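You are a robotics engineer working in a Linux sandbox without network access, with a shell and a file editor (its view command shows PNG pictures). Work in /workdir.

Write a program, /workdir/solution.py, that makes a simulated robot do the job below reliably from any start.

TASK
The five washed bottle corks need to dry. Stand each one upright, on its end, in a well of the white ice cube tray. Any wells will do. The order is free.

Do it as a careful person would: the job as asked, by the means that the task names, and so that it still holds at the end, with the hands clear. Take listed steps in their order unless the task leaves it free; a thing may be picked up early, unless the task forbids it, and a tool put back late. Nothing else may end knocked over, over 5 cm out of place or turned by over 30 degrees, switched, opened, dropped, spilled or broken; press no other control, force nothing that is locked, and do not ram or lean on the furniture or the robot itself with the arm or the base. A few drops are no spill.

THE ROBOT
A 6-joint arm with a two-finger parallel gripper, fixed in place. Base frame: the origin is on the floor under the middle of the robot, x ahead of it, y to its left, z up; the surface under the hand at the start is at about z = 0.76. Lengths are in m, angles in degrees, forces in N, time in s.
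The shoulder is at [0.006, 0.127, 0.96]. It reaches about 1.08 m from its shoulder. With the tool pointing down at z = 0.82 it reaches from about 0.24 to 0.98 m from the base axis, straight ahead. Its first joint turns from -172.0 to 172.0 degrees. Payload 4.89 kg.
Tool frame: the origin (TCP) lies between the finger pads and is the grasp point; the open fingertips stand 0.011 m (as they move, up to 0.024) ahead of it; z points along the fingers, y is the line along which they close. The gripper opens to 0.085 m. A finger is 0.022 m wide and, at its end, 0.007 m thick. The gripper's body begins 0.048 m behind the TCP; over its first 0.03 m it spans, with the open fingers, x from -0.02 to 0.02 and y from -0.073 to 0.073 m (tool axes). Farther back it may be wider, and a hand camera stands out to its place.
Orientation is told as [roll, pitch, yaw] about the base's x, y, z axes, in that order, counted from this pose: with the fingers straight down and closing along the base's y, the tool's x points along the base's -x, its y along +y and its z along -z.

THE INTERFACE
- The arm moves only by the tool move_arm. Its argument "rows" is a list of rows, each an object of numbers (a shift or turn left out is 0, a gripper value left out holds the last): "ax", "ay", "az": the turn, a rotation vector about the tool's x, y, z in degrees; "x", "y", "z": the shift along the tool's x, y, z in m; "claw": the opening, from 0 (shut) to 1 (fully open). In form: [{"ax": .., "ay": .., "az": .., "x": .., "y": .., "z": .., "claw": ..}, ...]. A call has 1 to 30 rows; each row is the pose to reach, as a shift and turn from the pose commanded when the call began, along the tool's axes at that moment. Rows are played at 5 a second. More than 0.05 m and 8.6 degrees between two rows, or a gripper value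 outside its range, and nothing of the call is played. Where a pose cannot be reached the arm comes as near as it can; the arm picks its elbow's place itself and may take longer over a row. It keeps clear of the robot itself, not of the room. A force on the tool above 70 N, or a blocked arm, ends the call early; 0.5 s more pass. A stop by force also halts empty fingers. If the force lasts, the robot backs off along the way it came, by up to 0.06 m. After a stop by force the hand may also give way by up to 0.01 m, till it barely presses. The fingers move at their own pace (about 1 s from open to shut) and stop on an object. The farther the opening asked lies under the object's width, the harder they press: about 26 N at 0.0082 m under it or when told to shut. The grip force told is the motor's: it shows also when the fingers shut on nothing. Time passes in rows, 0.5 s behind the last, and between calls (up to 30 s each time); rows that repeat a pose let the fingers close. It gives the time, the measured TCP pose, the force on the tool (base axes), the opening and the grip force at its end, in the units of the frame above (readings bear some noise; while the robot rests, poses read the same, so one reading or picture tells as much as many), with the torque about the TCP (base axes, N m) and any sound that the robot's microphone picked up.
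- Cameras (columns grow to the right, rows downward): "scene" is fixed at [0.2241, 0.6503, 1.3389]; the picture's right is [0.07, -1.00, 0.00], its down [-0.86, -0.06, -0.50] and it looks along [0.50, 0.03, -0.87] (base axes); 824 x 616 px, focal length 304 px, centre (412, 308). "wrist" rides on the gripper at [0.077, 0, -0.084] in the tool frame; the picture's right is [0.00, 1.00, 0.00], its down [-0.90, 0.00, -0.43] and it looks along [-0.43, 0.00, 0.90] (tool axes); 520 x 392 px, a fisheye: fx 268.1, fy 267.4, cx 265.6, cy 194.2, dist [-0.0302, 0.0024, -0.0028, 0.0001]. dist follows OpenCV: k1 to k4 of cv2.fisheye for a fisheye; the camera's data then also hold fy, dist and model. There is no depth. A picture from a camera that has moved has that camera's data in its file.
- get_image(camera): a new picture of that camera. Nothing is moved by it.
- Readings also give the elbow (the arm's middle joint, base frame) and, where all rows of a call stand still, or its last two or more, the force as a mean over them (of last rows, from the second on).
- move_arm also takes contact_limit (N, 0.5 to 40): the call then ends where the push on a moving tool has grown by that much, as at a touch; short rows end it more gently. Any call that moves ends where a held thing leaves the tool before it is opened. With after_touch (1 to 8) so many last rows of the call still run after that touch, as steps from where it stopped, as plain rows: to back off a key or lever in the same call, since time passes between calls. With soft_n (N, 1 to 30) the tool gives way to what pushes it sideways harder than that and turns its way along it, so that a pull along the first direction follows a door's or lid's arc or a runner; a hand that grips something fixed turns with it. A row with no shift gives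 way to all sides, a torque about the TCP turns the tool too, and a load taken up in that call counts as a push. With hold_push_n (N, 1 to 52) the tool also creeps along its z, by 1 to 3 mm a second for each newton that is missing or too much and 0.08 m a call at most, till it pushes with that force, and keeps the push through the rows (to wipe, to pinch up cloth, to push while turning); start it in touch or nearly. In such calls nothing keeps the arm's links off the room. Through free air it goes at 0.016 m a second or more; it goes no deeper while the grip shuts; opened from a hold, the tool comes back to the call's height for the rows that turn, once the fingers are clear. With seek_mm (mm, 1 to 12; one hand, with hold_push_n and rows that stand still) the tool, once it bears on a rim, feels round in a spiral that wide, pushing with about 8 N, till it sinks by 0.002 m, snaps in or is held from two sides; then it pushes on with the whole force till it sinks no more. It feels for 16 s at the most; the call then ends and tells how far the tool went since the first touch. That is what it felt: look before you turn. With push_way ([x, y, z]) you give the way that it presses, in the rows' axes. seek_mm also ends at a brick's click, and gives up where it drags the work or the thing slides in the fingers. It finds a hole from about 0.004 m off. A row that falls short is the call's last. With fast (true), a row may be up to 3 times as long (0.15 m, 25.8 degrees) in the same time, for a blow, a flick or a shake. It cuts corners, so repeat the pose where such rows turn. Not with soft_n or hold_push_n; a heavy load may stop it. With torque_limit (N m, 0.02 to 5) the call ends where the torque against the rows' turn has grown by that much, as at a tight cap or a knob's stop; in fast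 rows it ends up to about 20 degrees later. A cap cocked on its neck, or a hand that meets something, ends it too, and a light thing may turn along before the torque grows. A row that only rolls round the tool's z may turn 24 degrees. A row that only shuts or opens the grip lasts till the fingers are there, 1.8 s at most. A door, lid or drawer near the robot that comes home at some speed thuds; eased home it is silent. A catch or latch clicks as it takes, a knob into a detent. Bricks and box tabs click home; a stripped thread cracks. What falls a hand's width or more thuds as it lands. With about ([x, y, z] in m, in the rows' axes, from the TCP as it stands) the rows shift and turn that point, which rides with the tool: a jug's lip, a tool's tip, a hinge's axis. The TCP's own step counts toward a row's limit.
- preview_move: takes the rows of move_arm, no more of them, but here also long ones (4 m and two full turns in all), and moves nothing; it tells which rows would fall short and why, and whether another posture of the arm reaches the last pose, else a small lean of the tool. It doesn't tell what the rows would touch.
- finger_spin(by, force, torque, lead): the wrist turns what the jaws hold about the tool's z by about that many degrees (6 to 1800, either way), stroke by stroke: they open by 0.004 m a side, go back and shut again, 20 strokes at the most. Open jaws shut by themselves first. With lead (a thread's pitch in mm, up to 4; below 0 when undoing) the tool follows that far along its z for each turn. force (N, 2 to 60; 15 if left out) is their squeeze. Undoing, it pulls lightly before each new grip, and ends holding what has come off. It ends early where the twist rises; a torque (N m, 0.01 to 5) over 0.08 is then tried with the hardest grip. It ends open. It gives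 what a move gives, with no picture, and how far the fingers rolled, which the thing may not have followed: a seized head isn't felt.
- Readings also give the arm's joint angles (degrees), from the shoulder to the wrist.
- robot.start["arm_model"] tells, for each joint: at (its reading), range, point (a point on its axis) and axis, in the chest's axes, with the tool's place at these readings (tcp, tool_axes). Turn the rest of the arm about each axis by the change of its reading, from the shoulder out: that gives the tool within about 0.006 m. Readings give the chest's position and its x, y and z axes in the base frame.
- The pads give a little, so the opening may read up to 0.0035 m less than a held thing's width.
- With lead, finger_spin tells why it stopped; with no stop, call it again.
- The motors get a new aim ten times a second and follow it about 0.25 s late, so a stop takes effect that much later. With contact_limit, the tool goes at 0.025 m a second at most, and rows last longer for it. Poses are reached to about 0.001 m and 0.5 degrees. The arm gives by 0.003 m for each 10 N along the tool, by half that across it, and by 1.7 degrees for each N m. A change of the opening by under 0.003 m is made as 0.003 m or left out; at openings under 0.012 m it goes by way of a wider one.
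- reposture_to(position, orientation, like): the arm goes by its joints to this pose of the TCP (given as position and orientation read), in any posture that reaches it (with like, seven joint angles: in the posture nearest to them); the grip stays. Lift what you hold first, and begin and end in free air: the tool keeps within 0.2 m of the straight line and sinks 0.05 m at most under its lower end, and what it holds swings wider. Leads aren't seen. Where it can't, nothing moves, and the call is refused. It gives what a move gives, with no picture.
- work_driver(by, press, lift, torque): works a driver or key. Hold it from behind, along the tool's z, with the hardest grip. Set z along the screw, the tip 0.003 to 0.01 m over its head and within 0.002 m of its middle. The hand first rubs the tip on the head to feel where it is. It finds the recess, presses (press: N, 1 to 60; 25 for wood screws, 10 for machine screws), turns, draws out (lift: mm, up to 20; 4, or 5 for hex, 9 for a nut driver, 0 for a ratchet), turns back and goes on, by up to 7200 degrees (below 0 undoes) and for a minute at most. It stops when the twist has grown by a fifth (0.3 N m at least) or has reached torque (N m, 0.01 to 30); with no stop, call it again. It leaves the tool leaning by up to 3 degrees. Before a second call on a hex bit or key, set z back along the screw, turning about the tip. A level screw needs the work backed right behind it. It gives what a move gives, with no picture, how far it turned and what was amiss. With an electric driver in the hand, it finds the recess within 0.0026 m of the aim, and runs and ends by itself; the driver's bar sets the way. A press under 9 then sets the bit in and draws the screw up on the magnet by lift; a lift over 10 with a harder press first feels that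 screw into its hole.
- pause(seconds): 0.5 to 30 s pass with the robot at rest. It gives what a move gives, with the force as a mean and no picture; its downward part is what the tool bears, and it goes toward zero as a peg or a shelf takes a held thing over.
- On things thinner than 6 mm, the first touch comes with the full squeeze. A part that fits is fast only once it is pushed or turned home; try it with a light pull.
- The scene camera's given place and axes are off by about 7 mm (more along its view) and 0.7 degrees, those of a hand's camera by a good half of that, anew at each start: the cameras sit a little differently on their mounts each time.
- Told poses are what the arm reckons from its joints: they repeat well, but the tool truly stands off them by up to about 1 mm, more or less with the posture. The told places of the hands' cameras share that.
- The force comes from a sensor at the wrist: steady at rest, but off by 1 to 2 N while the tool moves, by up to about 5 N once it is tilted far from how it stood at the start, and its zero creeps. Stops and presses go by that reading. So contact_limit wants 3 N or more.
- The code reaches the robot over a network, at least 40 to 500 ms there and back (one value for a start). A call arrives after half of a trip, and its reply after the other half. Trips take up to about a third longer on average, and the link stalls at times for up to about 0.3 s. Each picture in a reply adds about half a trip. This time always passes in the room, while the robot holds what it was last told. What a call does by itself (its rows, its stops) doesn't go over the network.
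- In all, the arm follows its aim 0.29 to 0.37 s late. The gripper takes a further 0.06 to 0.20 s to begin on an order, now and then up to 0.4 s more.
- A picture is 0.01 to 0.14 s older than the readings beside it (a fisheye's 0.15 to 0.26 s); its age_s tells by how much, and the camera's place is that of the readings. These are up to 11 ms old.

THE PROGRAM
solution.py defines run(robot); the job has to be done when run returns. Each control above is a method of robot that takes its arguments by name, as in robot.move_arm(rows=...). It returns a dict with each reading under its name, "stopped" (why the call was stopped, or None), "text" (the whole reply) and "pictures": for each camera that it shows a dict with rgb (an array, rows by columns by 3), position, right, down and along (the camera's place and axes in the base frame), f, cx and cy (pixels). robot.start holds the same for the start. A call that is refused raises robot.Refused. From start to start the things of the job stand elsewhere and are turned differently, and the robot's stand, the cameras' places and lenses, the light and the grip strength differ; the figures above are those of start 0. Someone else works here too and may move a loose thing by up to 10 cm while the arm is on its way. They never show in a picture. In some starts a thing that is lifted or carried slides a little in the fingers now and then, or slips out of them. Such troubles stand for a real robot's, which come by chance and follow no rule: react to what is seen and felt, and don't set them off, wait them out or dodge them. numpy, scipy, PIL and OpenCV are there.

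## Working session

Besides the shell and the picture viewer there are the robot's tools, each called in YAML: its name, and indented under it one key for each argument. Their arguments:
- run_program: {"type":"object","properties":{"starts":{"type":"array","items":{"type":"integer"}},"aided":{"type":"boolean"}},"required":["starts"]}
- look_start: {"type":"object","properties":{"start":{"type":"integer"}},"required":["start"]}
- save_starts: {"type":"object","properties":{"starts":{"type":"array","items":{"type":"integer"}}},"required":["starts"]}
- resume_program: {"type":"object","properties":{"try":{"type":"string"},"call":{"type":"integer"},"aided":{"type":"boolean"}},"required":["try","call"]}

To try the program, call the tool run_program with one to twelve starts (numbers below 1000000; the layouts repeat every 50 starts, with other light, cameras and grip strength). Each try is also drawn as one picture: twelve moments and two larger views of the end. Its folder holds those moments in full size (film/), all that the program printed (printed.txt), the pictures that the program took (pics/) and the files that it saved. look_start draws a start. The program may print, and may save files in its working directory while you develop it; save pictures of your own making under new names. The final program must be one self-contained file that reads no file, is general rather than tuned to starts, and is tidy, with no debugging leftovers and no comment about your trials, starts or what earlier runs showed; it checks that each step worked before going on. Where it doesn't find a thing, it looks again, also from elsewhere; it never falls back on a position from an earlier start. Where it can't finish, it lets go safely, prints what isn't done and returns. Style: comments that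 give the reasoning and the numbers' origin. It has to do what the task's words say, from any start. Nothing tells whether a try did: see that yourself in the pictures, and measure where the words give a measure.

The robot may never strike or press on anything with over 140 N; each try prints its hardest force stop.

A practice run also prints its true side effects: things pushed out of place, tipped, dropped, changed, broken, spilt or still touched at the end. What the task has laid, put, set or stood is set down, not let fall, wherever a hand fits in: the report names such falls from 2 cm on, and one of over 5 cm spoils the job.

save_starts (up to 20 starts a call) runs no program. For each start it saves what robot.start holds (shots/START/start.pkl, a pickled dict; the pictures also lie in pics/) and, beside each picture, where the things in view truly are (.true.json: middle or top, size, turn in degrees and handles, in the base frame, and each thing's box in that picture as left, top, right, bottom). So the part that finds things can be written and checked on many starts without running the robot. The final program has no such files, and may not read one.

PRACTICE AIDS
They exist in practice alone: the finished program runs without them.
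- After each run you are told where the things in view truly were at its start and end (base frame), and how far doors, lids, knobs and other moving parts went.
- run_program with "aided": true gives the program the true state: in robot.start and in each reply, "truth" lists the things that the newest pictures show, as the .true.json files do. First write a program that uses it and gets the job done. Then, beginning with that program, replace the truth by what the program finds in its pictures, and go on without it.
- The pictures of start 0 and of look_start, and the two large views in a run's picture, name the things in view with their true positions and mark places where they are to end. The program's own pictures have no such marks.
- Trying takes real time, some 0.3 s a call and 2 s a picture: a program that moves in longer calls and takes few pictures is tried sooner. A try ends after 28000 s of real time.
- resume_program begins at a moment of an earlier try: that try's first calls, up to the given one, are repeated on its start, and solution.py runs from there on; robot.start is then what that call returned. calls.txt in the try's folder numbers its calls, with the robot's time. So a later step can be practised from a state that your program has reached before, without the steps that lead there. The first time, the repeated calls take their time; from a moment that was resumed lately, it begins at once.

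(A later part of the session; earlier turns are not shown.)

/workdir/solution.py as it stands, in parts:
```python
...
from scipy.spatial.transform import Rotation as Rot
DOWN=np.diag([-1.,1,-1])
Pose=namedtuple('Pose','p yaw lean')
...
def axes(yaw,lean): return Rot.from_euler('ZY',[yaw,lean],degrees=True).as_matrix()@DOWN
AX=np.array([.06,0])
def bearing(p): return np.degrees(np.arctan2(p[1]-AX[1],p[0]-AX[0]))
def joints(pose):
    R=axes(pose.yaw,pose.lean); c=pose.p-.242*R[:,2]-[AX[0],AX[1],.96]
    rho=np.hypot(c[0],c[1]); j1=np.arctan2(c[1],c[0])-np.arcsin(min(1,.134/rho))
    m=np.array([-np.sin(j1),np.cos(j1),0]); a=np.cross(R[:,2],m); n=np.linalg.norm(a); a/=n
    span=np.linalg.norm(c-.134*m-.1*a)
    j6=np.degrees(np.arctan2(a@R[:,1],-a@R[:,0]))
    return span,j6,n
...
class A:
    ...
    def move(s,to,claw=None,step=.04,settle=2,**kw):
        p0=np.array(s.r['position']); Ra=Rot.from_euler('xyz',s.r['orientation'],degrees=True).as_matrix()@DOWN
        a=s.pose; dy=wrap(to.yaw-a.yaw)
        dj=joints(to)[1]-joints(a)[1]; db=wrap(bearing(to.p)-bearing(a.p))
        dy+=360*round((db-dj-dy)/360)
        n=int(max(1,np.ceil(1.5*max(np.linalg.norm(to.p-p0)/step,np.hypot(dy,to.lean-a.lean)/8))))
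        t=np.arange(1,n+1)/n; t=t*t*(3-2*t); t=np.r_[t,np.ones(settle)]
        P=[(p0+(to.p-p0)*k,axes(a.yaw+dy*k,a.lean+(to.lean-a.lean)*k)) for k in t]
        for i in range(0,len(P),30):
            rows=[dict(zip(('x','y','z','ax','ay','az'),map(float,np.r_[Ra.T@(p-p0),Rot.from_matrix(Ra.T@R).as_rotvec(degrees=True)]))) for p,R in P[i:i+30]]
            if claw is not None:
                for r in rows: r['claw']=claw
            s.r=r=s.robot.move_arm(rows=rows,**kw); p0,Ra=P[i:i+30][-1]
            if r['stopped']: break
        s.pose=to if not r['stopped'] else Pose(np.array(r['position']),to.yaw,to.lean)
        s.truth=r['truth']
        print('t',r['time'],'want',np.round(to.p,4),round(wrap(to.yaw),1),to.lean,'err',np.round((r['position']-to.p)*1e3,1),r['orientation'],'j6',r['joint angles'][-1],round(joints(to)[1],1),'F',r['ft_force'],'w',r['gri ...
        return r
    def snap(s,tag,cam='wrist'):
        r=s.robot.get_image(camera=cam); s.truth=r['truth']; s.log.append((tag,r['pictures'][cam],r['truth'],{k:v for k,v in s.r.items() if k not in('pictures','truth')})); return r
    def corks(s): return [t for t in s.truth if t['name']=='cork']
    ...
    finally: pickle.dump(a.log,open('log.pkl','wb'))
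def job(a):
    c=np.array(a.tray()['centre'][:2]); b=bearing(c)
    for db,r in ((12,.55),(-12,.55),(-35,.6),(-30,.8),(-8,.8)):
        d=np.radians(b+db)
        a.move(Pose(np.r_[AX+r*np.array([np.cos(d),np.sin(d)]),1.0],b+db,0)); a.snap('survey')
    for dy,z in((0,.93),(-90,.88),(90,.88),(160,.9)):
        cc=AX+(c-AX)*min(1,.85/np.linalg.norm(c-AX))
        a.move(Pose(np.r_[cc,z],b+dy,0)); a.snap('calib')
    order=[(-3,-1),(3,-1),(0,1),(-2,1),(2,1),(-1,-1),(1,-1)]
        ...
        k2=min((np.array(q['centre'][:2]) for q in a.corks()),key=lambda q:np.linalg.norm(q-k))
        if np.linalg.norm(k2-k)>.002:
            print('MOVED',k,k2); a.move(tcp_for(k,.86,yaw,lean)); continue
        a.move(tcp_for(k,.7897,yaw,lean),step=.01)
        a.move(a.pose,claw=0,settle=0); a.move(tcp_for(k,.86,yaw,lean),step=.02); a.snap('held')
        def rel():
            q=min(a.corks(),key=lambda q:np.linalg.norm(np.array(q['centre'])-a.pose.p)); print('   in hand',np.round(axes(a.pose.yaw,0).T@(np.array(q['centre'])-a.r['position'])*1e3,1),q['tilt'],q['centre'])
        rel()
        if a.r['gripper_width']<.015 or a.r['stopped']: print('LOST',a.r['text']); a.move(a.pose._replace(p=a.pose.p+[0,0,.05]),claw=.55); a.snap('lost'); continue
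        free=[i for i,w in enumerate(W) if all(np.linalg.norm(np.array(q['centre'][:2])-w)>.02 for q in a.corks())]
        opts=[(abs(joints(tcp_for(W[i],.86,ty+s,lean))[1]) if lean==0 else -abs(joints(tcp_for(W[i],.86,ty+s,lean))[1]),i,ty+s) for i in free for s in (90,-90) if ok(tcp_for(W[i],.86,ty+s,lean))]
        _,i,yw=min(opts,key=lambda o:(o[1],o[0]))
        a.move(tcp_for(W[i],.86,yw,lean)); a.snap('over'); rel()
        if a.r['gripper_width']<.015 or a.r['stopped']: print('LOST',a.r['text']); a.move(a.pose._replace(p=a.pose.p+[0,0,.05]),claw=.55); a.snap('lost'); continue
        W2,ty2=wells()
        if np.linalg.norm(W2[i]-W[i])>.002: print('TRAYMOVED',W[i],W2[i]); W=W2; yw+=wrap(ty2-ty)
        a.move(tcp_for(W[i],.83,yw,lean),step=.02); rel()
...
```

run_program:
  starts: [1,2,3,4,5,7]
  aided: true

```text
start 1: the program ran to its end; ended at 196 s after 96 calls; force stops 0; side effects: none; picture: runs/005_start1/film.png
truly, at the start (base frame, m): cork middle [0.824, 0.643, 0.78], turned 67.0 degrees; ice cube tray middle [0.348, 0.625, 0.776], turned -153.0 degrees; cork middle [0.623, 0.369, 0.78], turned 92.0 degrees; cork middle [0.538, 0.377, 0.78], turned 96.0 degrees; cork middle [0.368, 0.329, 0.78], turned -118.0 degrees; cork middle [0.586, 0.498, 0.78], turned 117.0 degrees; round loaf middle [0.5, 0.85, 0.812], turned -90.0 degrees
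truly, at the end (base frame, m): cork middle [0.296, 0.573, 0.784], turned 129.0 degrees; ice cube tray middle [0.348, 0.625, 0.776], turned -153.0 degrees; cork middle [0.421, 0.637, 0.784], turned 176.0 degrees; cork middle [0.357, 0.605, 0.784], turned 175.0 degrees; cork middle [0.245, 0.597, 0.784], turned -47.0 degrees; cork middle [0.432, 0.693, 0.784], turned -170.0 degrees; spoon middle [0.27, 0.86, 0.764], turned 0.0 degrees; round loaf middle [0.5, 0.85, 0.812], turned -90.0 degrees; breakfast bowl middle [0.27, 0.98, 0.792], turned 23.0 degrees
21, 0.637, 0.784]
t 156.3 want [0.4209 0.6374 0.818 ] 117.0 0 err [-0.5  0.   0.3] [0.3, 0.3, 116.7] j6 -66.7 -67.1 F [0.3, -0.2, -0.2] w 0.0329 0.2  
t 158.8 want [0.4209 0.6374 0.884 ] 117.0 0 err [ 0.3 -0.2  0. ] [0.0, 0.0, 117.2] j6 -67.3 -67.1 F [-0.1, -0.2, -1.0] w 0.0329 0.1  
corks [([0.824, 0.643, 0.78], 0), ([0.421, 0.637, 0.784], 0), ([0.357, 0.605, 0.784], 0), ([0.245, 0.597, 0.784], 0), ([0.432, 0.693, 0.784], 0)] tray [0.348, 0.625, 0.776] -153.0
t 170.6 want [0.8212 0.6389 0.8865] -124.9 30 err [-0.3  0.1 -0.6] [-0.3, 30.3, -124.9] j6 157.1 157.2 F [-0.5, 0.5, 0.7] w 0.0469 0.1  
t 172.7 want [0.8212 0.6389 0.8415] -124.9 30 err [ 0.1 -0.   0.2] [0.3, 29.9, -125.0] j6 157.4 157.2 F [-0.3, 0.6, 0.5] w 0.0469 0.0  
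t 175.2 want [0.8212 0.6389 0.8162] -124.9 30 err [ 0.1 -0.  -0.4] [-0.1, 29.8, -124.9] j6 157.1 157.2 F [-0.2, 0.6, 0.9] w 0.0469 0.1  
t 176.9 want [0.8212 0.6389 0.8162] -124.9 30 err [-0.1  0.1 -0.3] [-0.1, 29.9, -124.9] j6 157.1 157.2 F [-0.4, 0.6, 0.9] w 0.0227 22.8  
t 179.4 want [0.8212 0.6389 0.8865] -124.9 30 err [-0.4 -0.7  0.7] [-0.1, 29.9, -124.9] j6 157.1 157.2 F [-0.1, 0.4, -0.2] w 0.0227 22.5  
   in hand [ 4.9  0.4 36.2] 0 [0.824, 0.642, 0.851]
t 185.2 want [0.2978 0.5688 0.8865] -63.0 30 err [-0.7  1.4 -3.1] [0.5, 30.2, -63.1] j6 109.4 108.7 F [0.8, 0.5, 0.4] w 0.0227 22.5  
   in hand [ 5.2  0.3 35.4] 1 [0.295, 0.575, 0.848]
t 187.4 want [0.2978 0.5688 0.8565] -63.0 30 err [0.5 0.2 0.1] [0.1, 29.9, -62.9] j6 108.7 108.7 F [0.3, 0.0, 0.8] w 0.0227 22.7  
   in hand [ 5.5  0.2 35.6] 1 [0.296, 0.574, 0.821]
t 191.3 want [0.2978 0.5688 0.8165] -63.0 30 err [0.3 0.2 3.4] [0.1, 29.9, -62.9] j6 108.6 108.7 F [0.4, 0.2, 1.1] w 0.0227 22.5 stopped in row 15: the force on the tool changed by as much as was asked; the commanded pose now lies on the row's line, as far along as the tool got 
   in hand [ 4.5 -0.1 35.9] 0 [0.296, 0.573, 0.784]
t 193.1 want [0.2981 0.569  0.8199] -63.0 30 err [-0.1  0.   0. ] [0.1, 29.9, -62.9] j6 108.6 108.7 F [0.4, -0.1, 0.5] w 0.0329 0.1  
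t 195.4 want [0.2981 0.569  0.8859] -63.0 30 err [ 0.5 -0.7  0.2] [-0.3, 30.3, -63.0] j6 108.4 108.7 F [0.3, 0.0, -0.5] w 0.0329 0.0  
corks [([0.296, 0.573, 0.784], 0), ([0.421, 0.637, 0.784], 0), ([0.357, 0.605, 0.784], 0), ([0.245, 0.597, 0.784], 0), ([0.432, 0.693, 0.784], 0)] tray [0.348, 0.625, 0.776] -153.0
END [([0.296, 0.573, 0.784], 0), ([0.421, 0.637, 0.784], 0), ([0.357, 0.605, 0.784], 0), ([0.245, 0.597, 0.784], 0), ([0.432, 0.693, 0.784], 0)]

start 2: the program crashed; ended at 138 s after 82 calls; force stops 0; side effects: cork is still touched; picture: runs/005_start2/film.png
truly, at the start (base frame, m): cork middle [0.776, 0.65, 0.78], turned -12.0 degrees; ice cube tray middle [0.534, 0.506, 0.776], turned -109.0 degrees; cork middle [0.701, 0.594, 0.78], turned 91.0 degrees; cork middle [0.339, 0.495, 0.78], turned -53.0 degrees; cork middle [0.396, 0.418, 0.78], turned 81.0 degrees; cork middle [0.206, 0.687, 0.78], turned 158.0 degrees
truly, at the end (base frame, m): cork middle [0.716, 0.626, 0.85], turned 66.0 degrees; ice cube tray middle [0.534, 0.506, 0.776], turned -109.0 degrees; cork middle [0.479, 0.414, 0.784], turned -16.0 degrees; cork middle [0.555, 0.498, 0.784], turned -132.0 degrees; cork middle [0.546, 0.613, 0.784], turned 11.0 degrees; cork middle [0.206, 0.687, 0.78], turned 158.0 degrees; cider cup middle [0.773, 0.84, 0.789], turned -127.0 degrees; round loaf middle [0.5, 0.9, 0.812], turned -90.0 degrees
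.2, -0.1, -18.9] j6 53.2 53.2 F [0.0, 0.2, 0.5] w 0.0222 32.4 stopped in row 15: the force on the tool changed by as much as was asked; the commanded pose now lies on the row's line, as far along as the tool got 
   in hand [ 0.2  0.5 33.6] 0 [0.555, 0.499, 0.784]
t 117.7 want [0.555  0.4985 0.8176] -19.0 0 err [0. 0. 0.] [-0.3, -0.1, -18.9] j6 53.2 53.2 F [0.0, 0.1, 0.3] w 0.032 0.2  
t 119.8 want [0.555  0.4985 0.8836] -19.0 0 err [-0.5  0.2  0.3] [0.2, 0.2, -18.9] j6 53.0 53.2 F [0.1, 0.1, -0.4] w 0.032 0.0  
corks [([0.776, 0.65, 0.78], 0), ([0.479, 0.414, 0.784], 0), ([0.555, 0.498, 0.784], 0), ([0.546, 0.613, 0.784], 0), ([0.206, 0.687, 0.78], 0)] tray [0.534, 0.506, 0.776] -109.0
t 125.1 want [0.7743 0.6474 0.8865] -122.8 20 err [ 0.5 -1.3  0.1] [0.2, 20.1, -122.6] j6 156.0 156.2 F [-0.2, -0.3, 0.0] w 0.0468 0.1  
t 126.7 want [0.7743 0.6474 0.8415] -122.8 20 err [0.2 0.7 0.4] [-0.2, 19.7, -123.2] j6 156.6 156.2 F [-0.1, -0.2, 0.0] w 0.0468 0.0  
t 128.8 want [0.7743 0.6474 0.8162] -122.8 20 err [ 0.1  0.1 -0.4] [0.2, 20.1, -122.6] j6 156.0 156.2 F [-0.2, 0.0, 0.5] w 0.0468 0.1  
t 130.2 want [0.7743 0.6474 0.8162] -122.8 20 err [-0.5 -0.3 -0.4] [-0.1, 20.4, -122.7] j6 156.1 156.2 F [0.0, -0.3, -0.1] w 0.0218 32.5  
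t 132.5 want [0.7743 0.6474 0.8865] -122.8 20 err [1.  0.3 0.3] [-0.1, 19.7, -122.7] j6 156.0 156.2 F [-0.1, 0.1, -0.6] w 0.0218 32.8  
   in hand [ 2.9  0.2 35.8] 1 [0.777, 0.65, 0.851]
t 138.1 want [0.575  0.5661 0.8865] 161.0 20 err [ 1.423e+02  5.800e+01 -1.000e-01] [0.7, 20.0, -44.3] j6 73.4 -119.3 F [0.5, 0.0, -0.5] w 0.0218 32.6  
   in hand [-158.4   66.3  102.4] 0 [0.546, 0.613, 0.784]
Traceback (most recent call last):
  File "solution.py", line 51, in run
    try: job(a)
         ~~~^^^
  File "solution.py", line 94, in job
    a.move(tcp_for(W[i],.83,yw,lean),step=.02); rel()
    ~~~~~~^^^^^^^^^^^^^^^^^^^^^^^^^^^^^^^^^^^^
  File "solution.py", line 34, in move
    s.r=r=s.robot.move_arm(rows=rows,**kw); p0,Ra=P[i:i+30][-1]
          ~~~~~~~~~~~~~~~~^^^^^^^^^^^^^^^^
Refused: row 1 steps farther than a row can; nothing moved

start 3: the program ran to its end; ended at 181 s after 96 calls; force stops 0; side effects: none; picture: runs/005_start3/film.png
truly, at the start (base frame, m): cork middle [0.783, 0.34, 0.78], turned 102.0 degrees; ice cube tray middle [0.525, 0.636, 0.776], turned 177.0 degrees; cork middle [0.745, 0.648, 0.78], turned -49.0 degrees; cork middle [0.443, 0.356, 0.78], turned -119.0 degrees; cork middle [0.354, 0.612, 0.78], turned 63.0 degrees; cork middle [0.63, 0.501, 0.78], turned -23.0 degrees
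truly, at the end (base frame, m): cork middle [0.453, 0.617, 0.784], turned 164.0 degrees; ice cube tray middle [0.525, 0.636, 0.776], turned 177.0 degrees; cork middle [0.523, 0.613, 0.784], turned -20.0 degrees; cork middle [0.592, 0.61, 0.784], turned -75.0 degrees; cork middle [0.42, 0.664, 0.784], turned 87.0 degrees; cork middle [0.63, 0.654, 0.784], turned 21.0 degrees; round loaf middle [0.55, 0.85, 0.812], turned -90.0 degrees; spoon middle [0.32, 0.86, 0.764], turned 0.0 degrees; breakfast bowl middle [0.32, 0.98, 0.792], turned 23.0 degrees; cider cup middle [0.823, 0.791, 0.789], turned -127.0 degrees
s on the row's line, as far along as the tool got 
   in hand [-0.2  1.5 33.9] 0 [0.592, 0.61, 0.784]
t 151.3 want [0.5935 0.6097 0.8179] 87.0 0 err [0. 0. 0.] [0.0, 0.1, 87.2] j6 -47.9 -47.7 F [0.4, 0.2, 0.2] w 0.0328 0.0  
t 153.6 want [0.5935 0.6097 0.8839] 87.0 0 err [0.3 0.1 0.5] [0.0, 0.1, 86.7] j6 -47.4 -47.7 F [0.2, 0.1, -0.7] w 0.0328 0.0  
corks [([0.783, 0.34, 0.78], 0), ([0.523, 0.613, 0.784], 0), ([0.592, 0.61, 0.784], 0), ([0.42, 0.664, 0.784], 0), ([0.63, 0.654, 0.784], 0)] tray [0.525, 0.636, 0.776] 177.0
t 157.6 want [0.783  0.34   0.8842] 25.2 0 err [ 0.1 -0.2 -2.2] [0.5, -0.3, 25.4] j6 -10.0 -9.7 F [-0.1, 0.4, -0.3] w 0.0468 0.0  
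t 159.5 want [0.783  0.34   0.8392] 25.2 0 err [0.3 0.  0.3] [0.0, 0.2, 24.9] j6 -9.4 -9.7 F [-0.3, 0.1, 0.3] w 0.0468 0.1  
t 161.8 want [0.783  0.34   0.8139] 25.2 0 err [-0.3 -0.4  0. ] [0.0, 0.2, 25.4] j6 -9.9 -9.7 F [0.0, 0.1, 0.0] w 0.0468 0.1  
t 163.5 want [0.783  0.34   0.8139] 25.2 0 err [ 0.2 -0.1  0.2] [0.0, -0.3, 25.3] j6 -9.8 -9.7 F [-0.1, 0.0, -0.3] w 0.0224 22.0  
t 166.0 want [0.783  0.34   0.8842] 25.2 0 err [-0.2  0.7  0.3] [0.0, 0.2, 24.8] j6 -9.2 -9.7 F [-0.1, 0.1, -0.3] w 0.0224 21.9  
   in hand [ 0.6  0.6 34.5] 1 [0.782, 0.341, 0.85]
t 170.8 want [0.4537 0.6174 0.8842] 87.0 0 err [-0.8 -1.  -2.6] [-0.2, 0.2, 87.1] j6 -40.1 -40.1 F [0.1, -0.2, 0.2] w 0.0224 22.1  
   in hand [ 0.4  0.9 33.6] 1 [0.452, 0.616, 0.848]
t 173.0 want [0.4537 0.6174 0.8542] 87.0 0 err [-0.3 -0.3 -0.1] [0.1, -0.2, 87.1] j6 -40.2 -40.1 F [-0.1, 0.0, 0.3] w 0.0224 22.2  
   in hand [ 0.1  0.4 34.1] 0 [0.453, 0.617, 0.82]
t 176.5 want [0.4537 0.6174 0.8142] 87.0 0 err [ 0.2 -0.4  3.9] [-0.2, 0.2, 87.1] j6 -40.1 -40.1 F [0.2, 0.2, 1.0] w 0.0224 21.8 stopped in row 14: the force on the tool changed by as much as was asked; the commanded pose now lies on the row's line, as far along as the tool got 
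   in hand [ 0.   0.9 34.1] 1 [0.453, 0.617, 0.784]
t 178.2 want [0.4539 0.617  0.8181] 87.0 0 err [0.  0.  0.1] [0.1, -0.2, 87.1] j6 -40.2 -40.1 F [-0.1, 0.0, 0.2] w 0.0324 0.1  
t 180.5 want [0.4539 0.617  0.8841] 87.0 0 err [-0.1  0.2 -0.1] [-0.2, 0.3, 86.6] j6 -39.6 -40.1 F [-0.3, 0.4, -0.6] w 0.0324 0.0  
corks [([0.453, 0.617, 0.784], 0), ([0.523, 0.613, 0.784], 0), ([0.592, 0.61, 0.784], 0), ([0.42, 0.664, 0.784], 0), ([0.63, 0.654, 0.784], 0)] tray [0.525, 0.636, 0.776] 177.0
END [([0.453, 0.617, 0.784], 0), ([0.523, 0.613, 0.784], 0), ([0.592, 0.61, 0.784], 0), ([0.42, 0.664, 0.784], 0), ([0.63, 0.654, 0.784], 0)]

start 4: the program ran to its end; ended at 182 s after 102 calls; force stops 0; side effects: none; picture: runs/005_start4/film.png
truly, at the start (base frame, m): cork middle [0.946, 0.421, 0.78], turned 6.0 degrees; ice cube tray middle [0.321, 0.67, 0.776], turned 162.0 degrees; cork middle [0.512, 0.655, 0.78], turned 9.0 degrees; cork middle [0.472, 0.427, 0.78], turned -51.0 degrees; cork middle [0.548, 0.71, 0.78], turned -33.0 degrees; cork middle [0.496, 0.569, 0.78], turned 136.0 degrees
truly, at the end (base frame, m): cork middle [0.248, 0.67, 0.784], turned -142.0 degrees; ice cube tray middle [0.321, 0.67, 0.776], turned 162.0 degrees; cork middle [0.429, 0.659, 0.784], turned 26.0 degrees; cork middle [0.38, 0.627, 0.784], turned -25.0 degrees; cork middle [0.228, 0.723, 0.784], turned -17.0 degrees; cork middle [0.314, 0.648, 0.784], turned 159.0 degrees; spoon middle [0.32, 0.91, 0.764], turned 0.0 degrees; breakfast bowl middle [0.32, 1.03, 0.792], turned 23.0 degrees; round loaf middle [0.55, 0.9, 0.812], turned -90.0 degrees
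e tool got 
   in hand [ 0.1  0.1 33.9] 0 [0.38, 0.627, 0.784]
t 142.3 want [0.3801 0.6271 0.8179] 72.0 0 err [0.  0.1 0. ] [-0.2, 0.3, 71.9] j6 -19.8 -20.0 F [-0.6, 0.0, 0.3] w 0.0324 0.0  
t 144.5 want [0.3801 0.6271 0.8839] 72.0 0 err [ 0.3 -0.1  0.2] [0.0, -0.2, 72.3] j6 -20.3 -20.0 F [-0.1, 0.5, -0.5] w 0.0324 0.1  
corks [([0.946, 0.421, 0.78], 0), ([0.429, 0.659, 0.784], 0), ([0.38, 0.627, 0.784], 0), ([0.228, 0.723, 0.784], 0), ([0.314, 0.648, 0.784], 0)] tray [0.321, 0.67, 0.776] 162.0
t 154.6 want [0.9436 0.419  0.8865] -139.6 20 err [-0.4 -1.4  0.7] [0.1, 19.9, -139.5] j6 156.2 156.3 F [-0.8, 0.2, 0.3] w 0.0473 0.0  
t 156.3 want [0.9436 0.419  0.8415] -139.6 20 err [-0.   0.6  0.1] [0.1, 19.9, -139.5] j6 156.3 156.3 F [-0.2, 0.1, 0.8] w 0.0473 0.1  
t 158.5 want [0.9436 0.419  0.8162] -139.6 20 err [ 0.3 -0.1 -0.1] [0.0, 20.1, -139.9] j6 156.6 156.3 F [-0.3, 0.0, 0.6] w 0.0473 0.1  
t 160.1 want [0.9436 0.419  0.8162] -139.6 20 err [ 0.4 -0.1  0.1] [0.0, 20.1, -139.3] j6 156.0 156.3 F [-0.1, -0.2, 0.8] w 0.0221 36.7  
t 162.5 want [0.9436 0.419  0.8865] -139.6 20 err [-0.4 -0.2 -0.7] [0.0, 20.1, -139.8] j6 156.6 156.3 F [0.0, 0.3, -0.7] w 0.0221 36.5  
   in hand [ 2.8 -0.5 36.8] 0 [0.945, 0.421, 0.849]
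t 172.7 want [0.2483 0.6734 0.8865] 72.0 20 err [-0.2 -0.2  2.5] [0.0, 20.0, 71.9] j6 -7.2 -7.3 F [-0.1, 0.2, 0.7] w 0.0221 36.2  
   in hand [ 3.1 -0.9 36. ] 0 [0.248, 0.67, 0.853]
t 174.6 want [0.2483 0.6734 0.8565] 72.0 20 err [-0.1 -0.1 -0.7] [0.0, 20.0, 71.9] j6 -7.2 -7.3 F [-0.1, 0.5, 0.9] w 0.0221 36.5  
   in hand [ 3.2 -0.8 35.8] 0 [0.248, 0.67, 0.82]
t 178.1 want [0.2483 0.6734 0.8165] 72.0 20 err [-0.  -0.2  3.7] [0.1, 20.0, 72.4] j6 -7.6 -7.3 F [-0.2, 0.8, 1.9] w 0.0221 36.5 stopped in row 15: the force on the tool changed by as much as was asked; the commanded pose now lies on the row's line, as far along as the tool got 
   in hand [ 3.1 -0.7 36.2] 0 [0.248, 0.67, 0.784]
t 179.8 want [0.2483 0.6732 0.8202] 72.0 20 err [0. 0. 0.] [0.1, 20.0, 71.9] j6 -7.2 -7.3 F [-0.6, 1.0, 1.0] w 0.0329 0.1  
t 182.0 want [0.2483 0.6732 0.8862] 72.0 20 err [0.3 0.2 0.1] [0.1, 20.0, 71.9] j6 -7.2 -7.3 F [0.0, 0.6, -0.3] w 0.0329 0.0  
corks [([0.248, 0.67, 0.784], 0), ([0.429, 0.659, 0.784], 0), ([0.38, 0.627, 0.784], 0), ([0.228, 0.723, 0.784], 0), ([0.314, 0.648, 0.784], 0)] tray [0.321, 0.67, 0.776] 162.0
END [([0.248, 0.67, 0.784], 0), ([0.429, 0.659, 0.784], 0), ([0.38, 0.627, 0.784], 0), ([0.228, 0.723, 0.784], 0), ([0.314, 0.648, 0.784], 0)]

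start 5: the program ran to its end; ended at 185 s after 101 calls; force stops 0; side effects: none; picture: runs/005_start5/film.png
truly, at the start (base frame, m): cork middle [0.683, 0.556, 0.78], turned -104.0 degrees; ice cube tray middle [0.425, 0.69, 0.776], turned -3.0 degrees; cork middle [0.843, 0.508, 0.78], turned 87.0 degrees; cork middle [0.535, 0.53, 0.78], turned -39.0 degrees; cork middle [0.193, 0.391, 0.78], turned 10.0 degrees; cork middle [0.194, 0.567, 0.78], turned -99.0 degrees
truly, at the end (base frame, m): cork middle [0.431, 0.708, 0.784], turned -59.0 degrees; ice cube tray middle [0.431, 0.686, 0.776], turned -4.0 degrees; cork middle [0.503, 0.704, 0.784], turned 124.0 degrees; cork middle [0.324, 0.671, 0.784], turned -10.0 degrees; cork middle [0.362, 0.714, 0.784], turned 24.0 degrees; cork middle [0.534, 0.657, 0.784], turned -90.0 degrees; round loaf middle [0.45, 0.9, 0.812], turned -90.0 degrees; cider cup middle [0.723, 0.841, 0.789], turned -127.0 degrees; spoon middle [0.22, 0.91, 0.764], turned 0.0 degrees; jam jar middle [0.52, 1.09, 0.809], turned -24.0 degrees; breakfast bowl middle [0.22, 1.03, 0.792], turned 23.0 degrees
] 0 [0.362, 0.714, 0.784]
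t 149.5 want [0.3628 0.7132 0.8179] 86.0 0 err [ 0.1  0.1 -0.1] [0.2, 0.2, 86.3] j6 -29.3 -29.0 F [-0.4, 0.2, 0.2] w 0.0323 0.1  
t 151.8 want [0.3628 0.7132 0.8839] 86.0 0 err [-0.4  0.   0. ] [0.2, -0.3, 85.8] j6 -28.8 -29.0 F [-0.6, -0.5, -0.3] w 0.0323 0.1  
corks [([0.431, 0.708, 0.784], 0), ([0.843, 0.508, 0.78], 0), ([0.324, 0.671, 0.784], 0), ([0.362, 0.714, 0.784], 0), ([0.534, 0.657, 0.784], 0)] tray [0.431, 0.686, 0.776] -4.0
t 162.5 want [0.8409 0.5057 0.8865] -132.0 20 err [-0.1  1.   2.3] [0.5, 20.0, -131.8] j6 155.8 155.8 F [-0.5, 0.0, -0.3] w 0.0472 0.1  
t 164.4 want [0.8409 0.5057 0.8415] -132.0 20 err [0.3 0.2 0.1] [-0.2, 20.1, -132.0] j6 155.7 155.8 F [0.3, -0.5, 0.1] w 0.0472 0.2  
t 166.8 want [0.8409 0.5057 0.8162] -132.0 20 err [ 0.4  0.  -0.1] [-0.2, 20.1, -132.0] j6 155.7 155.8 F [-0.3, -0.4, -0.1] w 0.0472 0.1  
t 168.4 want [0.8409 0.5057 0.8162] -132.0 20 err [-0.3  0.1 -0.1] [0.1, 19.7, -131.9] j6 155.7 155.8 F [0.0, -0.1, 0.3] w 0.022 38.9  
t 170.8 want [0.8409 0.5057 0.8865] -132.0 20 err [-0.5 -0.1 -0.6] [-0.1, 20.0, -132.4] j6 156.1 155.8 F [-0.5, 0.3, -0.9] w 0.022 38.4  
   in hand [ 4.3 -0.3 35.9] 1 [0.843, 0.509, 0.85]
t 175.4 want [0.5024 0.7002 0.8865] -94.0 20 err [ 0.  -1.  -0.4] [-0.1, 20.1, -94.0] j6 140.2 140.3 F [0.3, 0.4, -0.7] w 0.022 38.3  
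   in hand [ 3.8 -0.7 36.1] 1 [0.502, 0.703, 0.85]
t 177.4 want [0.5024 0.7002 0.8565] -94.0 20 err [-0.2 -0.  -0.4] [0.4, 20.1, -93.8] j6 140.2 140.3 F [-0.2, 0.6, -0.3] w 0.022 38.5  
   in hand [ 3.8 -0.5 36.1] 2 [0.502, 0.704, 0.82]
t 181.0 want [0.5024 0.7002 0.8165] -94.0 20 err [ 0.  -0.2  3.4] [-0.1, 20.1, -94.0] j6 140.2 140.3 F [0.0, 0.7, 0.5] w 0.022 38.8 stopped in row 15: the force on the tool changed by as much as was asked; the commanded pose now lies on the row's line, as far along as the tool got 
   in hand [ 4.  -0.7 35.9] 1 [0.502, 0.704, 0.784]
t 182.7 want [0.5024 0.7    0.8199] -94.0 20 err [0.  0.1 0.1] [-0.1, 19.5, -94.0] j6 140.2 140.3 F [0.0, 0.4, 0.0] w 0.0328 0.0  
t 184.9 want [0.5024 0.7    0.8859] -94.0 20 err [ 0.  -0.1  0. ] [-0.1, 20.0, -94.0] j6 140.2 140.3 F [-0.5, 1.2, -0.8] w 0.0328 0.1  
corks [([0.431, 0.708, 0.784], 0), ([0.503, 0.704, 0.784], 0), ([0.324, 0.671, 0.784], 0), ([0.362, 0.714, 0.784], 0), ([0.534, 0.657, 0.784], 0)] tray [0.431, 0.686, 0.776] -4.0
END [([0.431, 0.708, 0.784], 0), ([0.503, 0.704, 0.784], 0), ([0.324, 0.671, 0.784], 0), ([0.362, 0.714, 0.784], 0), ([0.534, 0.657, 0.784], 0)]

start 7: the program ran to its end; ended at 192 s after 107 calls; force stops 0; side effects: none; picture: runs/005_start7/film.png
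truly, at the start (base frame, m): cork middle [0.933, 0.338, 0.78], turned -110.0 degrees; ice cube tray middle [0.584, 0.659, 0.776], turned -167.0 degrees; cork middle [0.844, 0.505, 0.78], turned 44.0 degrees; cork middle [0.75, 0.378, 0.78], turned 178.0 degrees; cork middle [0.548, 0.416, 0.78], turned -39.0 degrees; cork middle [0.244, 0.606, 0.78], turned -33.0 degrees
truly, at the end (base frame, m): cork middle [0.521, 0.622, 0.784], turned -43.0 degrees; ice cube tray middle [0.584, 0.659, 0.776], turned -167.0 degrees; cork middle [0.681, 0.705, 0.784], turned 100.0 degrees; cork middle [0.588, 0.637, 0.784], turned -113.0 degrees; cork middle [0.476, 0.657, 0.784], turned 30.0 degrees; cork middle [0.657, 0.653, 0.784], turned -3.0 degrees; round loaf middle [0.55, 0.85, 0.812], turned -90.0 degrees; spoon middle [0.32, 0.86, 0.764], turned 0.0 degrees; cider cup middle [0.823, 0.791, 0.789], turned -127.0 degrees; breakfast bowl middle [0.32, 0.98, 0.792], turned 23.0 degrees; jam jar middle [0.62, 1.04, 0.809], turned -24.0 degrees
.4  0.4 33.6] 0 [0.657, 0.653, 0.784]
t 156.6 want [0.6575 0.6527 0.8176] 103.0 0 err [0. 0. 0.] [0.1, 0.2, 103.2] j6 -64.3 -64.2 F [-0.3, 0.1, 0.3] w 0.032 0.1  
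t 158.7 want [0.6575 0.6527 0.8836] 103.0 0 err [0.  0.3 0.1] [-0.2, -0.1, 103.2] j6 -64.4 -64.2 F [-0.4, 1.4, 0.6] w 0.032 0.1  
corks [([0.933, 0.338, 0.78], 0), ([0.681, 0.705, 0.784], 0), ([0.588, 0.637, 0.784], 0), ([0.476, 0.657, 0.784], 0), ([0.657, 0.653, 0.784], 0)] tray [0.584, 0.659, 0.776] -167.0
t 170.1 want [0.9305 0.3362 0.8865] -143.8 20 err [-1.6 -1.2 -1.4] [0.0, 19.9, -144.1] j6 156.0 155.8 F [-1.5, 0.4, 0.2] w 0.0468 0.1  
t 171.8 want [0.9305 0.3362 0.8415] -143.8 20 err [-0.2  0.3  0.6] [0.0, 19.9, -144.1] j6 156.1 155.8 F [-1.2, 0.9, 0.0] w 0.0468 0.0  
t 173.8 want [0.9305 0.3362 0.8162] -143.8 20 err [ 0.4  0.2 -0.4] [0.0, 19.9, -143.6] j6 155.6 155.8 F [-1.6, 1.3, 0.5] w 0.0468 0.1  
t 175.4 want [0.9305 0.3362 0.8162] -143.8 20 err [ 0.1 -0.6 -0.3] [0.0, 20.0, -143.6] j6 155.5 155.8 F [-1.4, 1.1, -0.6] w 0.022 23.8  
t 177.7 want [0.9305 0.3362 0.8865] -143.8 20 err [ 0.  -0.2  0.8] [0.0, 20.0, -144.1] j6 156.1 155.8 F [-0.8, 0.4, -0.2] w 0.022 23.9  
   in hand [ 3.2 -0.1 36.3] 0 [0.933, 0.338, 0.851]
t 182.7 want [0.5213 0.6185 0.8865] -77.0 20 err [-0.7 -1.1 -0. ] [0.2, 20.0, -76.9] j6 115.8 115.9 F [-0.1, -0.4, 0.7] w 0.022 23.5  
   in hand [ 2.7  0.  35.5] 0 [0.52, 0.62, 0.851]
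t 184.6 want [0.5213 0.6185 0.8565] -77.0 20 err [-0.6  0.4  0.2] [0.2, 20.0, -76.9] j6 116.0 115.9 F [-0.6, 0.5, 0.2] w 0.022 23.5  
   in hand [ 3.2  0.  35.7] 0 [0.52, 0.622, 0.821]
t 188.3 want [0.5213 0.6185 0.8165] -77.0 20 err [0.4 0.  3.3] [-0.1, 20.4, -77.0] j6 115.8 115.9 F [-0.2, 0.1, 1.7] w 0.022 24.4 stopped in row 16: the force on the tool changed by as much as was asked; the commanded pose now lies on the row's line, as far along as the tool got 
   in hand [ 3.6  0.1 35.8] 0 [0.521, 0.622, 0.784]
t 189.8 want [0.5217 0.6185 0.8198] -77.0 20 err [0.  0.1 0. ] [-0.1, 19.7, -77.0] j6 115.9 115.9 F [-0.4, 0.2, 1.1] w 0.032 0.1  
t 192.0 want [0.5217 0.6185 0.8858] -77.0 20 err [-0.3  0.4 -0.5] [0.2, 20.0, -76.9] j6 115.9 115.9 F [-0.1, 0.5, 0.1] w 0.032 0.1  
corks [([0.521, 0.622, 0.784], 0), ([0.681, 0.705, 0.784], 0), ([0.588, 0.637, 0.784], 0), ([0.476, 0.657, 0.784], 0), ([0.657, 0.653, 0.784], 0)] tray [0.584, 0.659, 0.776] -167.0
END [([0.521, 0.622, 0.784], 0), ([0.681, 0.705, 0.784], 0), ([0.588, 0.637, 0.784], 0), ([0.476, 0.657, 0.784], 0), ([0.657, 0.653, 0.784], 0)]
```

```bash
cd /workdir; grep -H -E "MOVED|LOST" runs/005_*/printed.txt | cut -c1-200; grep -n -E "^corks" runs/005_start5/printed.txt | sed 's/.*tray/tray/'; grep -n -E "stopped|in hand" runs/005_start5/printed.txt | cut -c1-150 | head -22; tail -4 runs/005_start2/calls.txt; grep -h "in hand" runs/005_*/printed.txt | awk '{print}' | sed 's/.*\] \([0-9]*\) \[.*/\1/' | sort -n | uniq -c
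```

```text
runs/005_start2/printed.txt:MOVED [0.701 0.594] [0.776 0.65 ]
runs/005_start4/printed.txt:MOVED [0.496 0.569] [0.562 0.593]
runs/005_start5/printed.txt:MOVED [0.535 0.53 ] [0.535 0.612]
runs/005_start5/printed.txt:TRAYMOVED [0.31867722 0.67324154] [0.32440094 0.67109968]
runs/005_start7/printed.txt:LOST time: 51.8
tray [0.425, 0.69, 0.776] -3.0
tray [0.425, 0.69, 0.776] -3.0
tray [0.431, 0.686, 0.776] -4.0
tray [0.431, 0.686, 0.776] -4.0
tray [0.431, 0.686, 0.776] -4.0
tray [0.431, 0.686, 0.776] -4.0
tray [0.431, 0.686, 0.776] -4.0
21:   in hand [ 0.3  0.  34.9] 1 [0.534, 0.612, 0.848]
23:   in hand [ 0.7  0.8 35. ] 0 [0.318, 0.672, 0.85]
26:   in hand [ 0.2  0.3 35.9] 0 [0.324, 0.671, 0.818]
27:t 70.3 want [0.3244 0.6711 0.8142] 86.0 0 err [0.1 0.3 5.3] [0.0, 0.1, 86.0] j6 -28.2 -28.2 F [-0.6, 0.2, 0.1] w 0.0228 38.9 stopped in row 14: the
28:   in hand [ 0.4  0.5 35.5] 0 [0.324, 0.671, 0.784]
37:   in hand [ 0.4  0.2 33.5] 0 [0.193, 0.567, 0.851]
39:   in hand [-0.   0.9 34. ] 1 [0.534, 0.655, 0.852]
41:   in hand [-0.  -0.1 33.4] 1 [0.535, 0.656, 0.821]
42:t 95.7 want [0.5345 0.6564 0.8142] 86.0 0 err [-0.7  0.4  3.3] [0.2, -0.2, 86.0] j6 -41.5 -41.4 F [0.0, -0.6, 1.2] w 0.0224 39.1 stopped in row 16:
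43:   in hand [-0.1  0.8 33.5] 0 [0.533, 0.657, 0.784]
52:   in hand [ 0.3  1.1 33.5] 0 [0.682, 0.556, 0.85]
54:   in hand [ 0.1  1.1 32.9] 0 [0.432, 0.709, 0.852]
56:   in hand [ 0.2  0.8 33.4] 0 [0.432, 0.708, 0.821]
57:t 121.0 want [0.4326 0.7082 0.8142] 86.0 0 err [-0.7 -0.2  3.4] [-0.1, 0.1, 86.0] j6 -33.3 -33.4 F [-0.3, 0.2, 0.9] w 0.022 39.0 stopped in row 15:
58:   in hand [ 0.1  0.9 33.6] 0 [0.431, 0.708, 0.784]
67:   in hand [ 0.2  0.3 33.9] 0 [0.193, 0.391, 0.85]
69:   in hand [ 0.1  0.5 34. ] 0 [0.363, 0.713, 0.849]
71:   in hand [ 0.   0.5 34.3] 1 [0.362, 0.713, 0.82]
72:t 147.9 want [0.3625 0.7131 0.8142] 86.0 0 err [0.3 0.1 3.7] [-0.1, -0.3, 85.9] j6 -28.8 -28.9 F [-0.4, -0.8, 0.6] w 0.0228 38.8 stopped in row 16:
73:   in hand [-0.7  0.9 33.9] 0 [0.362, 0.714, 0.784]
82:   in hand [ 4.3 -0.3 35.9] 1 [0.843, 0.509, 0.85]
84:   in hand [ 3.8 -0.7 36.1] 1 [0.502, 0.703, 0.85]
78 132.6 s get_image
79 137.2 s move_arm
80 138.1 s move_arm
81 138.2 s get_image
     69 0
     45 1
      1 2
```

```bash
cd /workdir; sed -n '10,24p' runs/005_start5/printed.txt | cut -c1-170; echo; grep -n -B6 -A20 LOST runs/005_start7/printed.txt | cut -c1-220;  grep -n -B4 -A3 MOVED runs/005_start2/printed.txt | cut -c1-170
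```

```text
corks [([0.683, 0.556, 0.78], 0), ([0.843, 0.508, 0.78], 0), ([0.535, 0.53, 0.78], 0), ([0.193, 0.391, 0.78], 0), ([0.194, 0.567, 0.78], 0)] tray [0.425, 0.69, 0.776] -3.
t 47.3 want [0.535  0.53   0.8842] 48.1 0 err [0.4 0.1 1.1] [-0.1, 0.1, 48.4] j6 -11.1 -10.9 F [-0.5, 0.2, -0.1] w 0.0472 0.1  
t 49.2 want [0.535  0.53   0.8392] 48.1 0 err [0.5 0.2 0.2] [-0.1, 0.1, 47.9] j6 -10.6 -10.9 F [-0.3, -0.5, 0.6] w 0.0472 0.2  
MOVED [0.535 0.53 ] [0.535 0.612]
t 51.1 want [0.535  0.53   0.8842] 48.1 0 err [-0.2  0.2 -0.2] [0.3, -0.3, 48.4] j6 -11.3 -10.9 F [-0.9, -0.6, -0.3] w 0.0472 0.1  
corks [([0.683, 0.556, 0.78], 0), ([0.843, 0.508, 0.78], 0), ([0.535, 0.612, 0.78], 0), ([0.193, 0.391, 0.78], 0), ([0.194, 0.567, 0.78], 0)] tray [0.425, 0.69, 0.776] -3
t 53.1 want [0.535  0.612  0.8842] 52.2 0 err [ 0.3  0.1 -0.6] [-0.2, 0.2, 51.7] j6 -9.4 -10.0 F [-0.4, -0.9, 0.1] w 0.0472 0.0  
t 55.0 want [0.535  0.612  0.8392] 52.2 0 err [ 0.  -0.1 -0.5] [0.1, 0.0, 52.6] j6 -10.4 -10.0 F [-0.8, 0.3, 0.5] w 0.0472 0.0  
t 57.3 want [0.535  0.612  0.8139] 52.2 0 err [ 0.  -0.3  0.5] [0.1, 0.0, 52.1] j6 -9.9 -10.0 F [0.4, 0.2, 0.1] w 0.0472 0.1  
t 59.0 want [0.535  0.612  0.8139] 52.2 0 err [0.1 0.4 1.3] [0.2, -0.1, 52.1] j6 -9.9 -10.0 F [-0.5, -0.3, 2.8] w 0.0228 38.9  
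t 61.4 want [0.535  0.612  0.8842] 52.2 0 err [-0.8  0.2 -1.3] [-0.5, 0.0, 52.1] j6 -9.7 -10.0 F [-0.4, -0.1, 0.0] w 0.0228 38.8  
   in hand [ 0.3  0.  34.9] 1 [0.534, 0.612, 0.848]
t 64.7 want [0.3187 0.6732 0.8842] 87.0 0 err [ 0.1 -0.5  0.8] [0.0, 0.0, 87.2] j6 -28.9 -28.7 F [0.0, -0.8, 0.0] w 0.0228 38.8  
   in hand [ 0.7  0.8 35. ] 0 [0.318, 0.672, 0.85]
TRAYMOVED [0.31867722 0.67324154] [0.32440094 0.67109968]

11-t 44.8 want [0.548  0.416  0.8842] 40.4 0 err [ 0.8 -0.5  0.3] [0.1, 0.0, 40.9] j6 -12.7 -12.1 F [0.0, 1.0, 0.7] w 0.0472 0.0  
12-t 46.5 want [0.548  0.416  0.8392] 40.4 0 err [0.2 0.1 0.2] [0.1, 0.0, 40.4] j6 -12.1 -12.1 F [0.3, -0.3, 0.8] w 0.0472 0.1  
13-t 48.5 want [0.548  0.416  0.8139] 40.4 0 err [-0.2 -0.4 -0.4] [-0.3, 0.0, 40.4] j6 -12.0 -12.1 F [0.3, 0.7, 0.8] w 0.0472 0.1  
14-t 50.0 want [0.548  0.416  0.8139] 40.4 0 err [ 0.4  0.6 -0.2] [0.3, 0.1, 40.5] j6 -12.1 -12.1 F [-0.3, 0.7, 1.3] w 0.0224 24.1  
15-t 51.8 want [0.548  0.416  0.8842] 40.4 0 err [-0.5 -0.2  0.2] [-0.2, 0.0, 40.5] j6 -12.0 -12.1 F [-0.7, 0.7, -0.2] w 0.0 14.8 stopped in row 7: the held thing left the tool; the commanded pose is now the measured one
16-   in hand [ -0.5  -0.2 104.4] 0 [0.548, 0.416, 0.78]
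17:LOST time: 51.8
18-position: [0.5475, 0.4158, 0.8844]
19-orientation: [-0.2, 0.0, 40.5]
20-ft_force: [-0.7, 0.7, -0.2]
21-torque: [-0.07, -0.1, 0.0]
22-gripper_width: 0.0
23-grip_force: 14.8
24-joint angles: [28.5, 27.5, 0.0, 95.0, 122.6, 90.2, -12.0]
25-elbow: [0.2289, 0.0999, 1.337]
26-joints allow a turn about the tool's z of: [180.0, -160.0]
27-chest position: [-0.0, 0.0001, 0.96]
28-chest axes: [[1.0, 0.0, 0.0], [0.0, 1.0, 0.0], [0.0, 0.0, 1.0]]
29-stopped in row 7: the held thing left the tool; the commanded pose is now the measured one
30-t 53.5 want [0.5475 0.4158 0.9344] 40.4 0 err [ 0.1 -0.1  0.2] [-0.2, -0.1, 40.4] j6 -12.0 -12.1 F [-0.5, 0.4, -0.1] w 0.0464 0.0  
31-corks [([0.933, 0.338, 0.78], 0), ([0.844, 0.505, 0.78], 0), ([0.75, 0.378, 0.78], 0), ([0.548, 0.416, 0.78], 0), ([0.244, 0.606, 0.78], 0)] tray [0.584, 0.659, 0.776] -167.0
32-t 55.4 want [0.548  0.416  0.8842] 40.4 0 err [ 0.   0.2 -0.3] [0.2, 0.0, 40.4] j6 -12.1 -12.1 F [-0.3, 0.4, 0.8] w 0.0464 0.0  
33-t 57.0 want [0.548  0.416  0.8392] 40.4 0 err [-0.6 -0.5  0. ] [0.2, 0.0, 40.4] j6 -12.2 -12.1 F [-0.1, -0.2, 0.2] w 0.0464 0.0  
34-t 59.1 want [0.548  0.416  0.8139] 40.4 0 err [0.  0.2 0.2] [-0.2, -0.1, 40.4] j6 -12.0 -12.1 F [0.4, 0.0, 1.3] w 0.0464 0.1  
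35-t 60.6 want [0.548  0.416  0.8139] 40.4 0 err [0.8 0.  0.3] [-0.1, -0.1, 40.5] j6 -12.1 -12.1 F [-0.3, 0.4, 1.0] w 0.022 23.9  
36-t 62.9 want [0.548  0.416  0.8842] 40.4 0 err [ 0.2  0.  -0.6] [0.1, 0.3, 40.4] j6 -12.1 -12.1 F [-0.6, -0.9, -0.5] w 0.022 23.7  
37-   in hand [ 0.2  0.1 33.6] 0 [0.548, 0.416, 0.85]
24-t 65.5 want [0.5465 0.6129 0.884 ] -19.0 0 err [ 0.7  0.1 -0.2] [0.1, 0.1, -18.9] j6 60.6 60.7 F [0.5, 0.3, -0.6] w 0.032 0.0  
25-corks [([0.776, 0.65, 0.78], 0), ([0.701, 0.594, 0.78], 0), ([0.339, 0.495, 0.78], 0), ([0.546, 0.613, 0.784], 0), ([0.206, 0.687, 0.78], 0)] tray [0.534, 0.506, 0.776
26-t 69.2 want [0.701  0.594  0.8842] 42.8 0 err [ 0.4 -0.3 -0.1] [0.0, 0.1, 43.0] j6 -9.0 -8.8 F [-0.3, 0.2, 0.2] w 0.0472 0.1  
27-t 70.8 want [0.701  0.594  0.8392] 42.8 0 err [-1.   0.2  0.5] [0.0, 0.1, 42.5] j6 -8.4 -8.8 F [0.4, 0.3, 0.1] w 0.0472 0.1  
28:MOVED [0.701 0.594] [0.776 0.65 ]
29-t 72.5 want [0.701  0.594  0.8842] 42.8 0 err [ 0.7 -0.4 -0.3] [0.0, -0.1, 43.0] j6 -9.0 -8.8 F [0.0, 0.1, -0.2] w 0.0472 0.1  
30-corks [([0.776, 0.65, 0.78], 0), ([0.636, 0.667, 0.78], 0), ([0.339, 0.495, 0.78], 0), ([0.546, 0.613, 0.784], 0), ([0.206, 0.687, 0.78], 0)] tray [0.534, 0.506, 0.776
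31-t 74.4 want [0.636  0.667  0.8842] 49.2 0 err [-0.6  0.4 -0.4] [-0.1, -0.1, 49.1] j6 -8.6 -8.7 F [0.2, -0.2, 0.2] w 0.0472 0.0  
```

```bash
cd /workdir; python3 - <<'EOF'
s=open('solution.py').read()
s=s.replace("DOWN=np.diag","import builtins\n_f=open('trace.txt','w')\ndef print(*a): builtins.print(*a,file=_f,flush=True)\nDOWN=np.diag",1)
old=s[s.index("        n=int(max(1,np.ceil(1.5*max"):s.index("        for i in range(0,len(P),30):")]
new='''        Q=[]
        for k in np.linspace(0,1,121):
            q=Pose(p0+(to.p-p0)*k,a.yaw+dy*k,a.lean+(to.lean-a.lean)*k)
            while joints(q)[0]>.81: q=q._replace(p=q.p-.001*np.r_[np.cos(np.radians(bearing(q.p))),np.sin(np.radians(bearing(q.p))),0])
            Q.append(np.r_[q.p,q.yaw,q.lean])
        Q=np.array(Q); d=np.diff(Q,axis=0); L=np.r_[0,np.cumsum(np.maximum(np.linalg.norm(d[:,:3],axis=1)/step,np.linalg.norm(d[:,3:],axis=1)/8)+1e-9)]
        n=int(np.ceil(1.5*L[-1]))
        t=np.arange(1,n+1)/n; t=t*t*(3-2*t); t=np.r_[t,np.ones(settle)]
        Q=np.array([np.interp(t*L[-1],L,c) for c in Q.T]).T
        P=[(q[:3],axes(q[3],q[4])) for q in Q]
'''
s=s.replace(old,new)
s=s.replace("a.move(a.pose._replace(p=a.pose.p+[0,0,.05]),claw=.55); a.snap('lost'); continue","lost(a); continue")
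s=s.replace("def job(a):",'''def lost(a):
    a.move(a.pose._replace(p=a.pose.p+[0,0,.05]),claw=.55); a.snap('lost'); a.snap('lost','scene')
    print('AFTERLOST',a.corks())
    for k in a.corks():
        if k['tilt']>10 and k['centre'][2]>.7:
            c=np.array(k['centre'][:2]); c=AX+(c-AX)*min(1,.85/np.linalg.norm(c-AX))
            for dy,z in((0,.93),(-70,.88),(70,.88)):
                a.move(Pose(np.r_[c,z],bearing(c)+dy,0)); a.snap('lying')
def job(a):''')
s=s.replace("r.get('sound','')","[l for l in r['text'].split('\\n') if 'short' in l or 'sound' in l or 'heard' in l] or ''")
open('solution.py','w').write(s)
EOF
```

```text
(no output)
```

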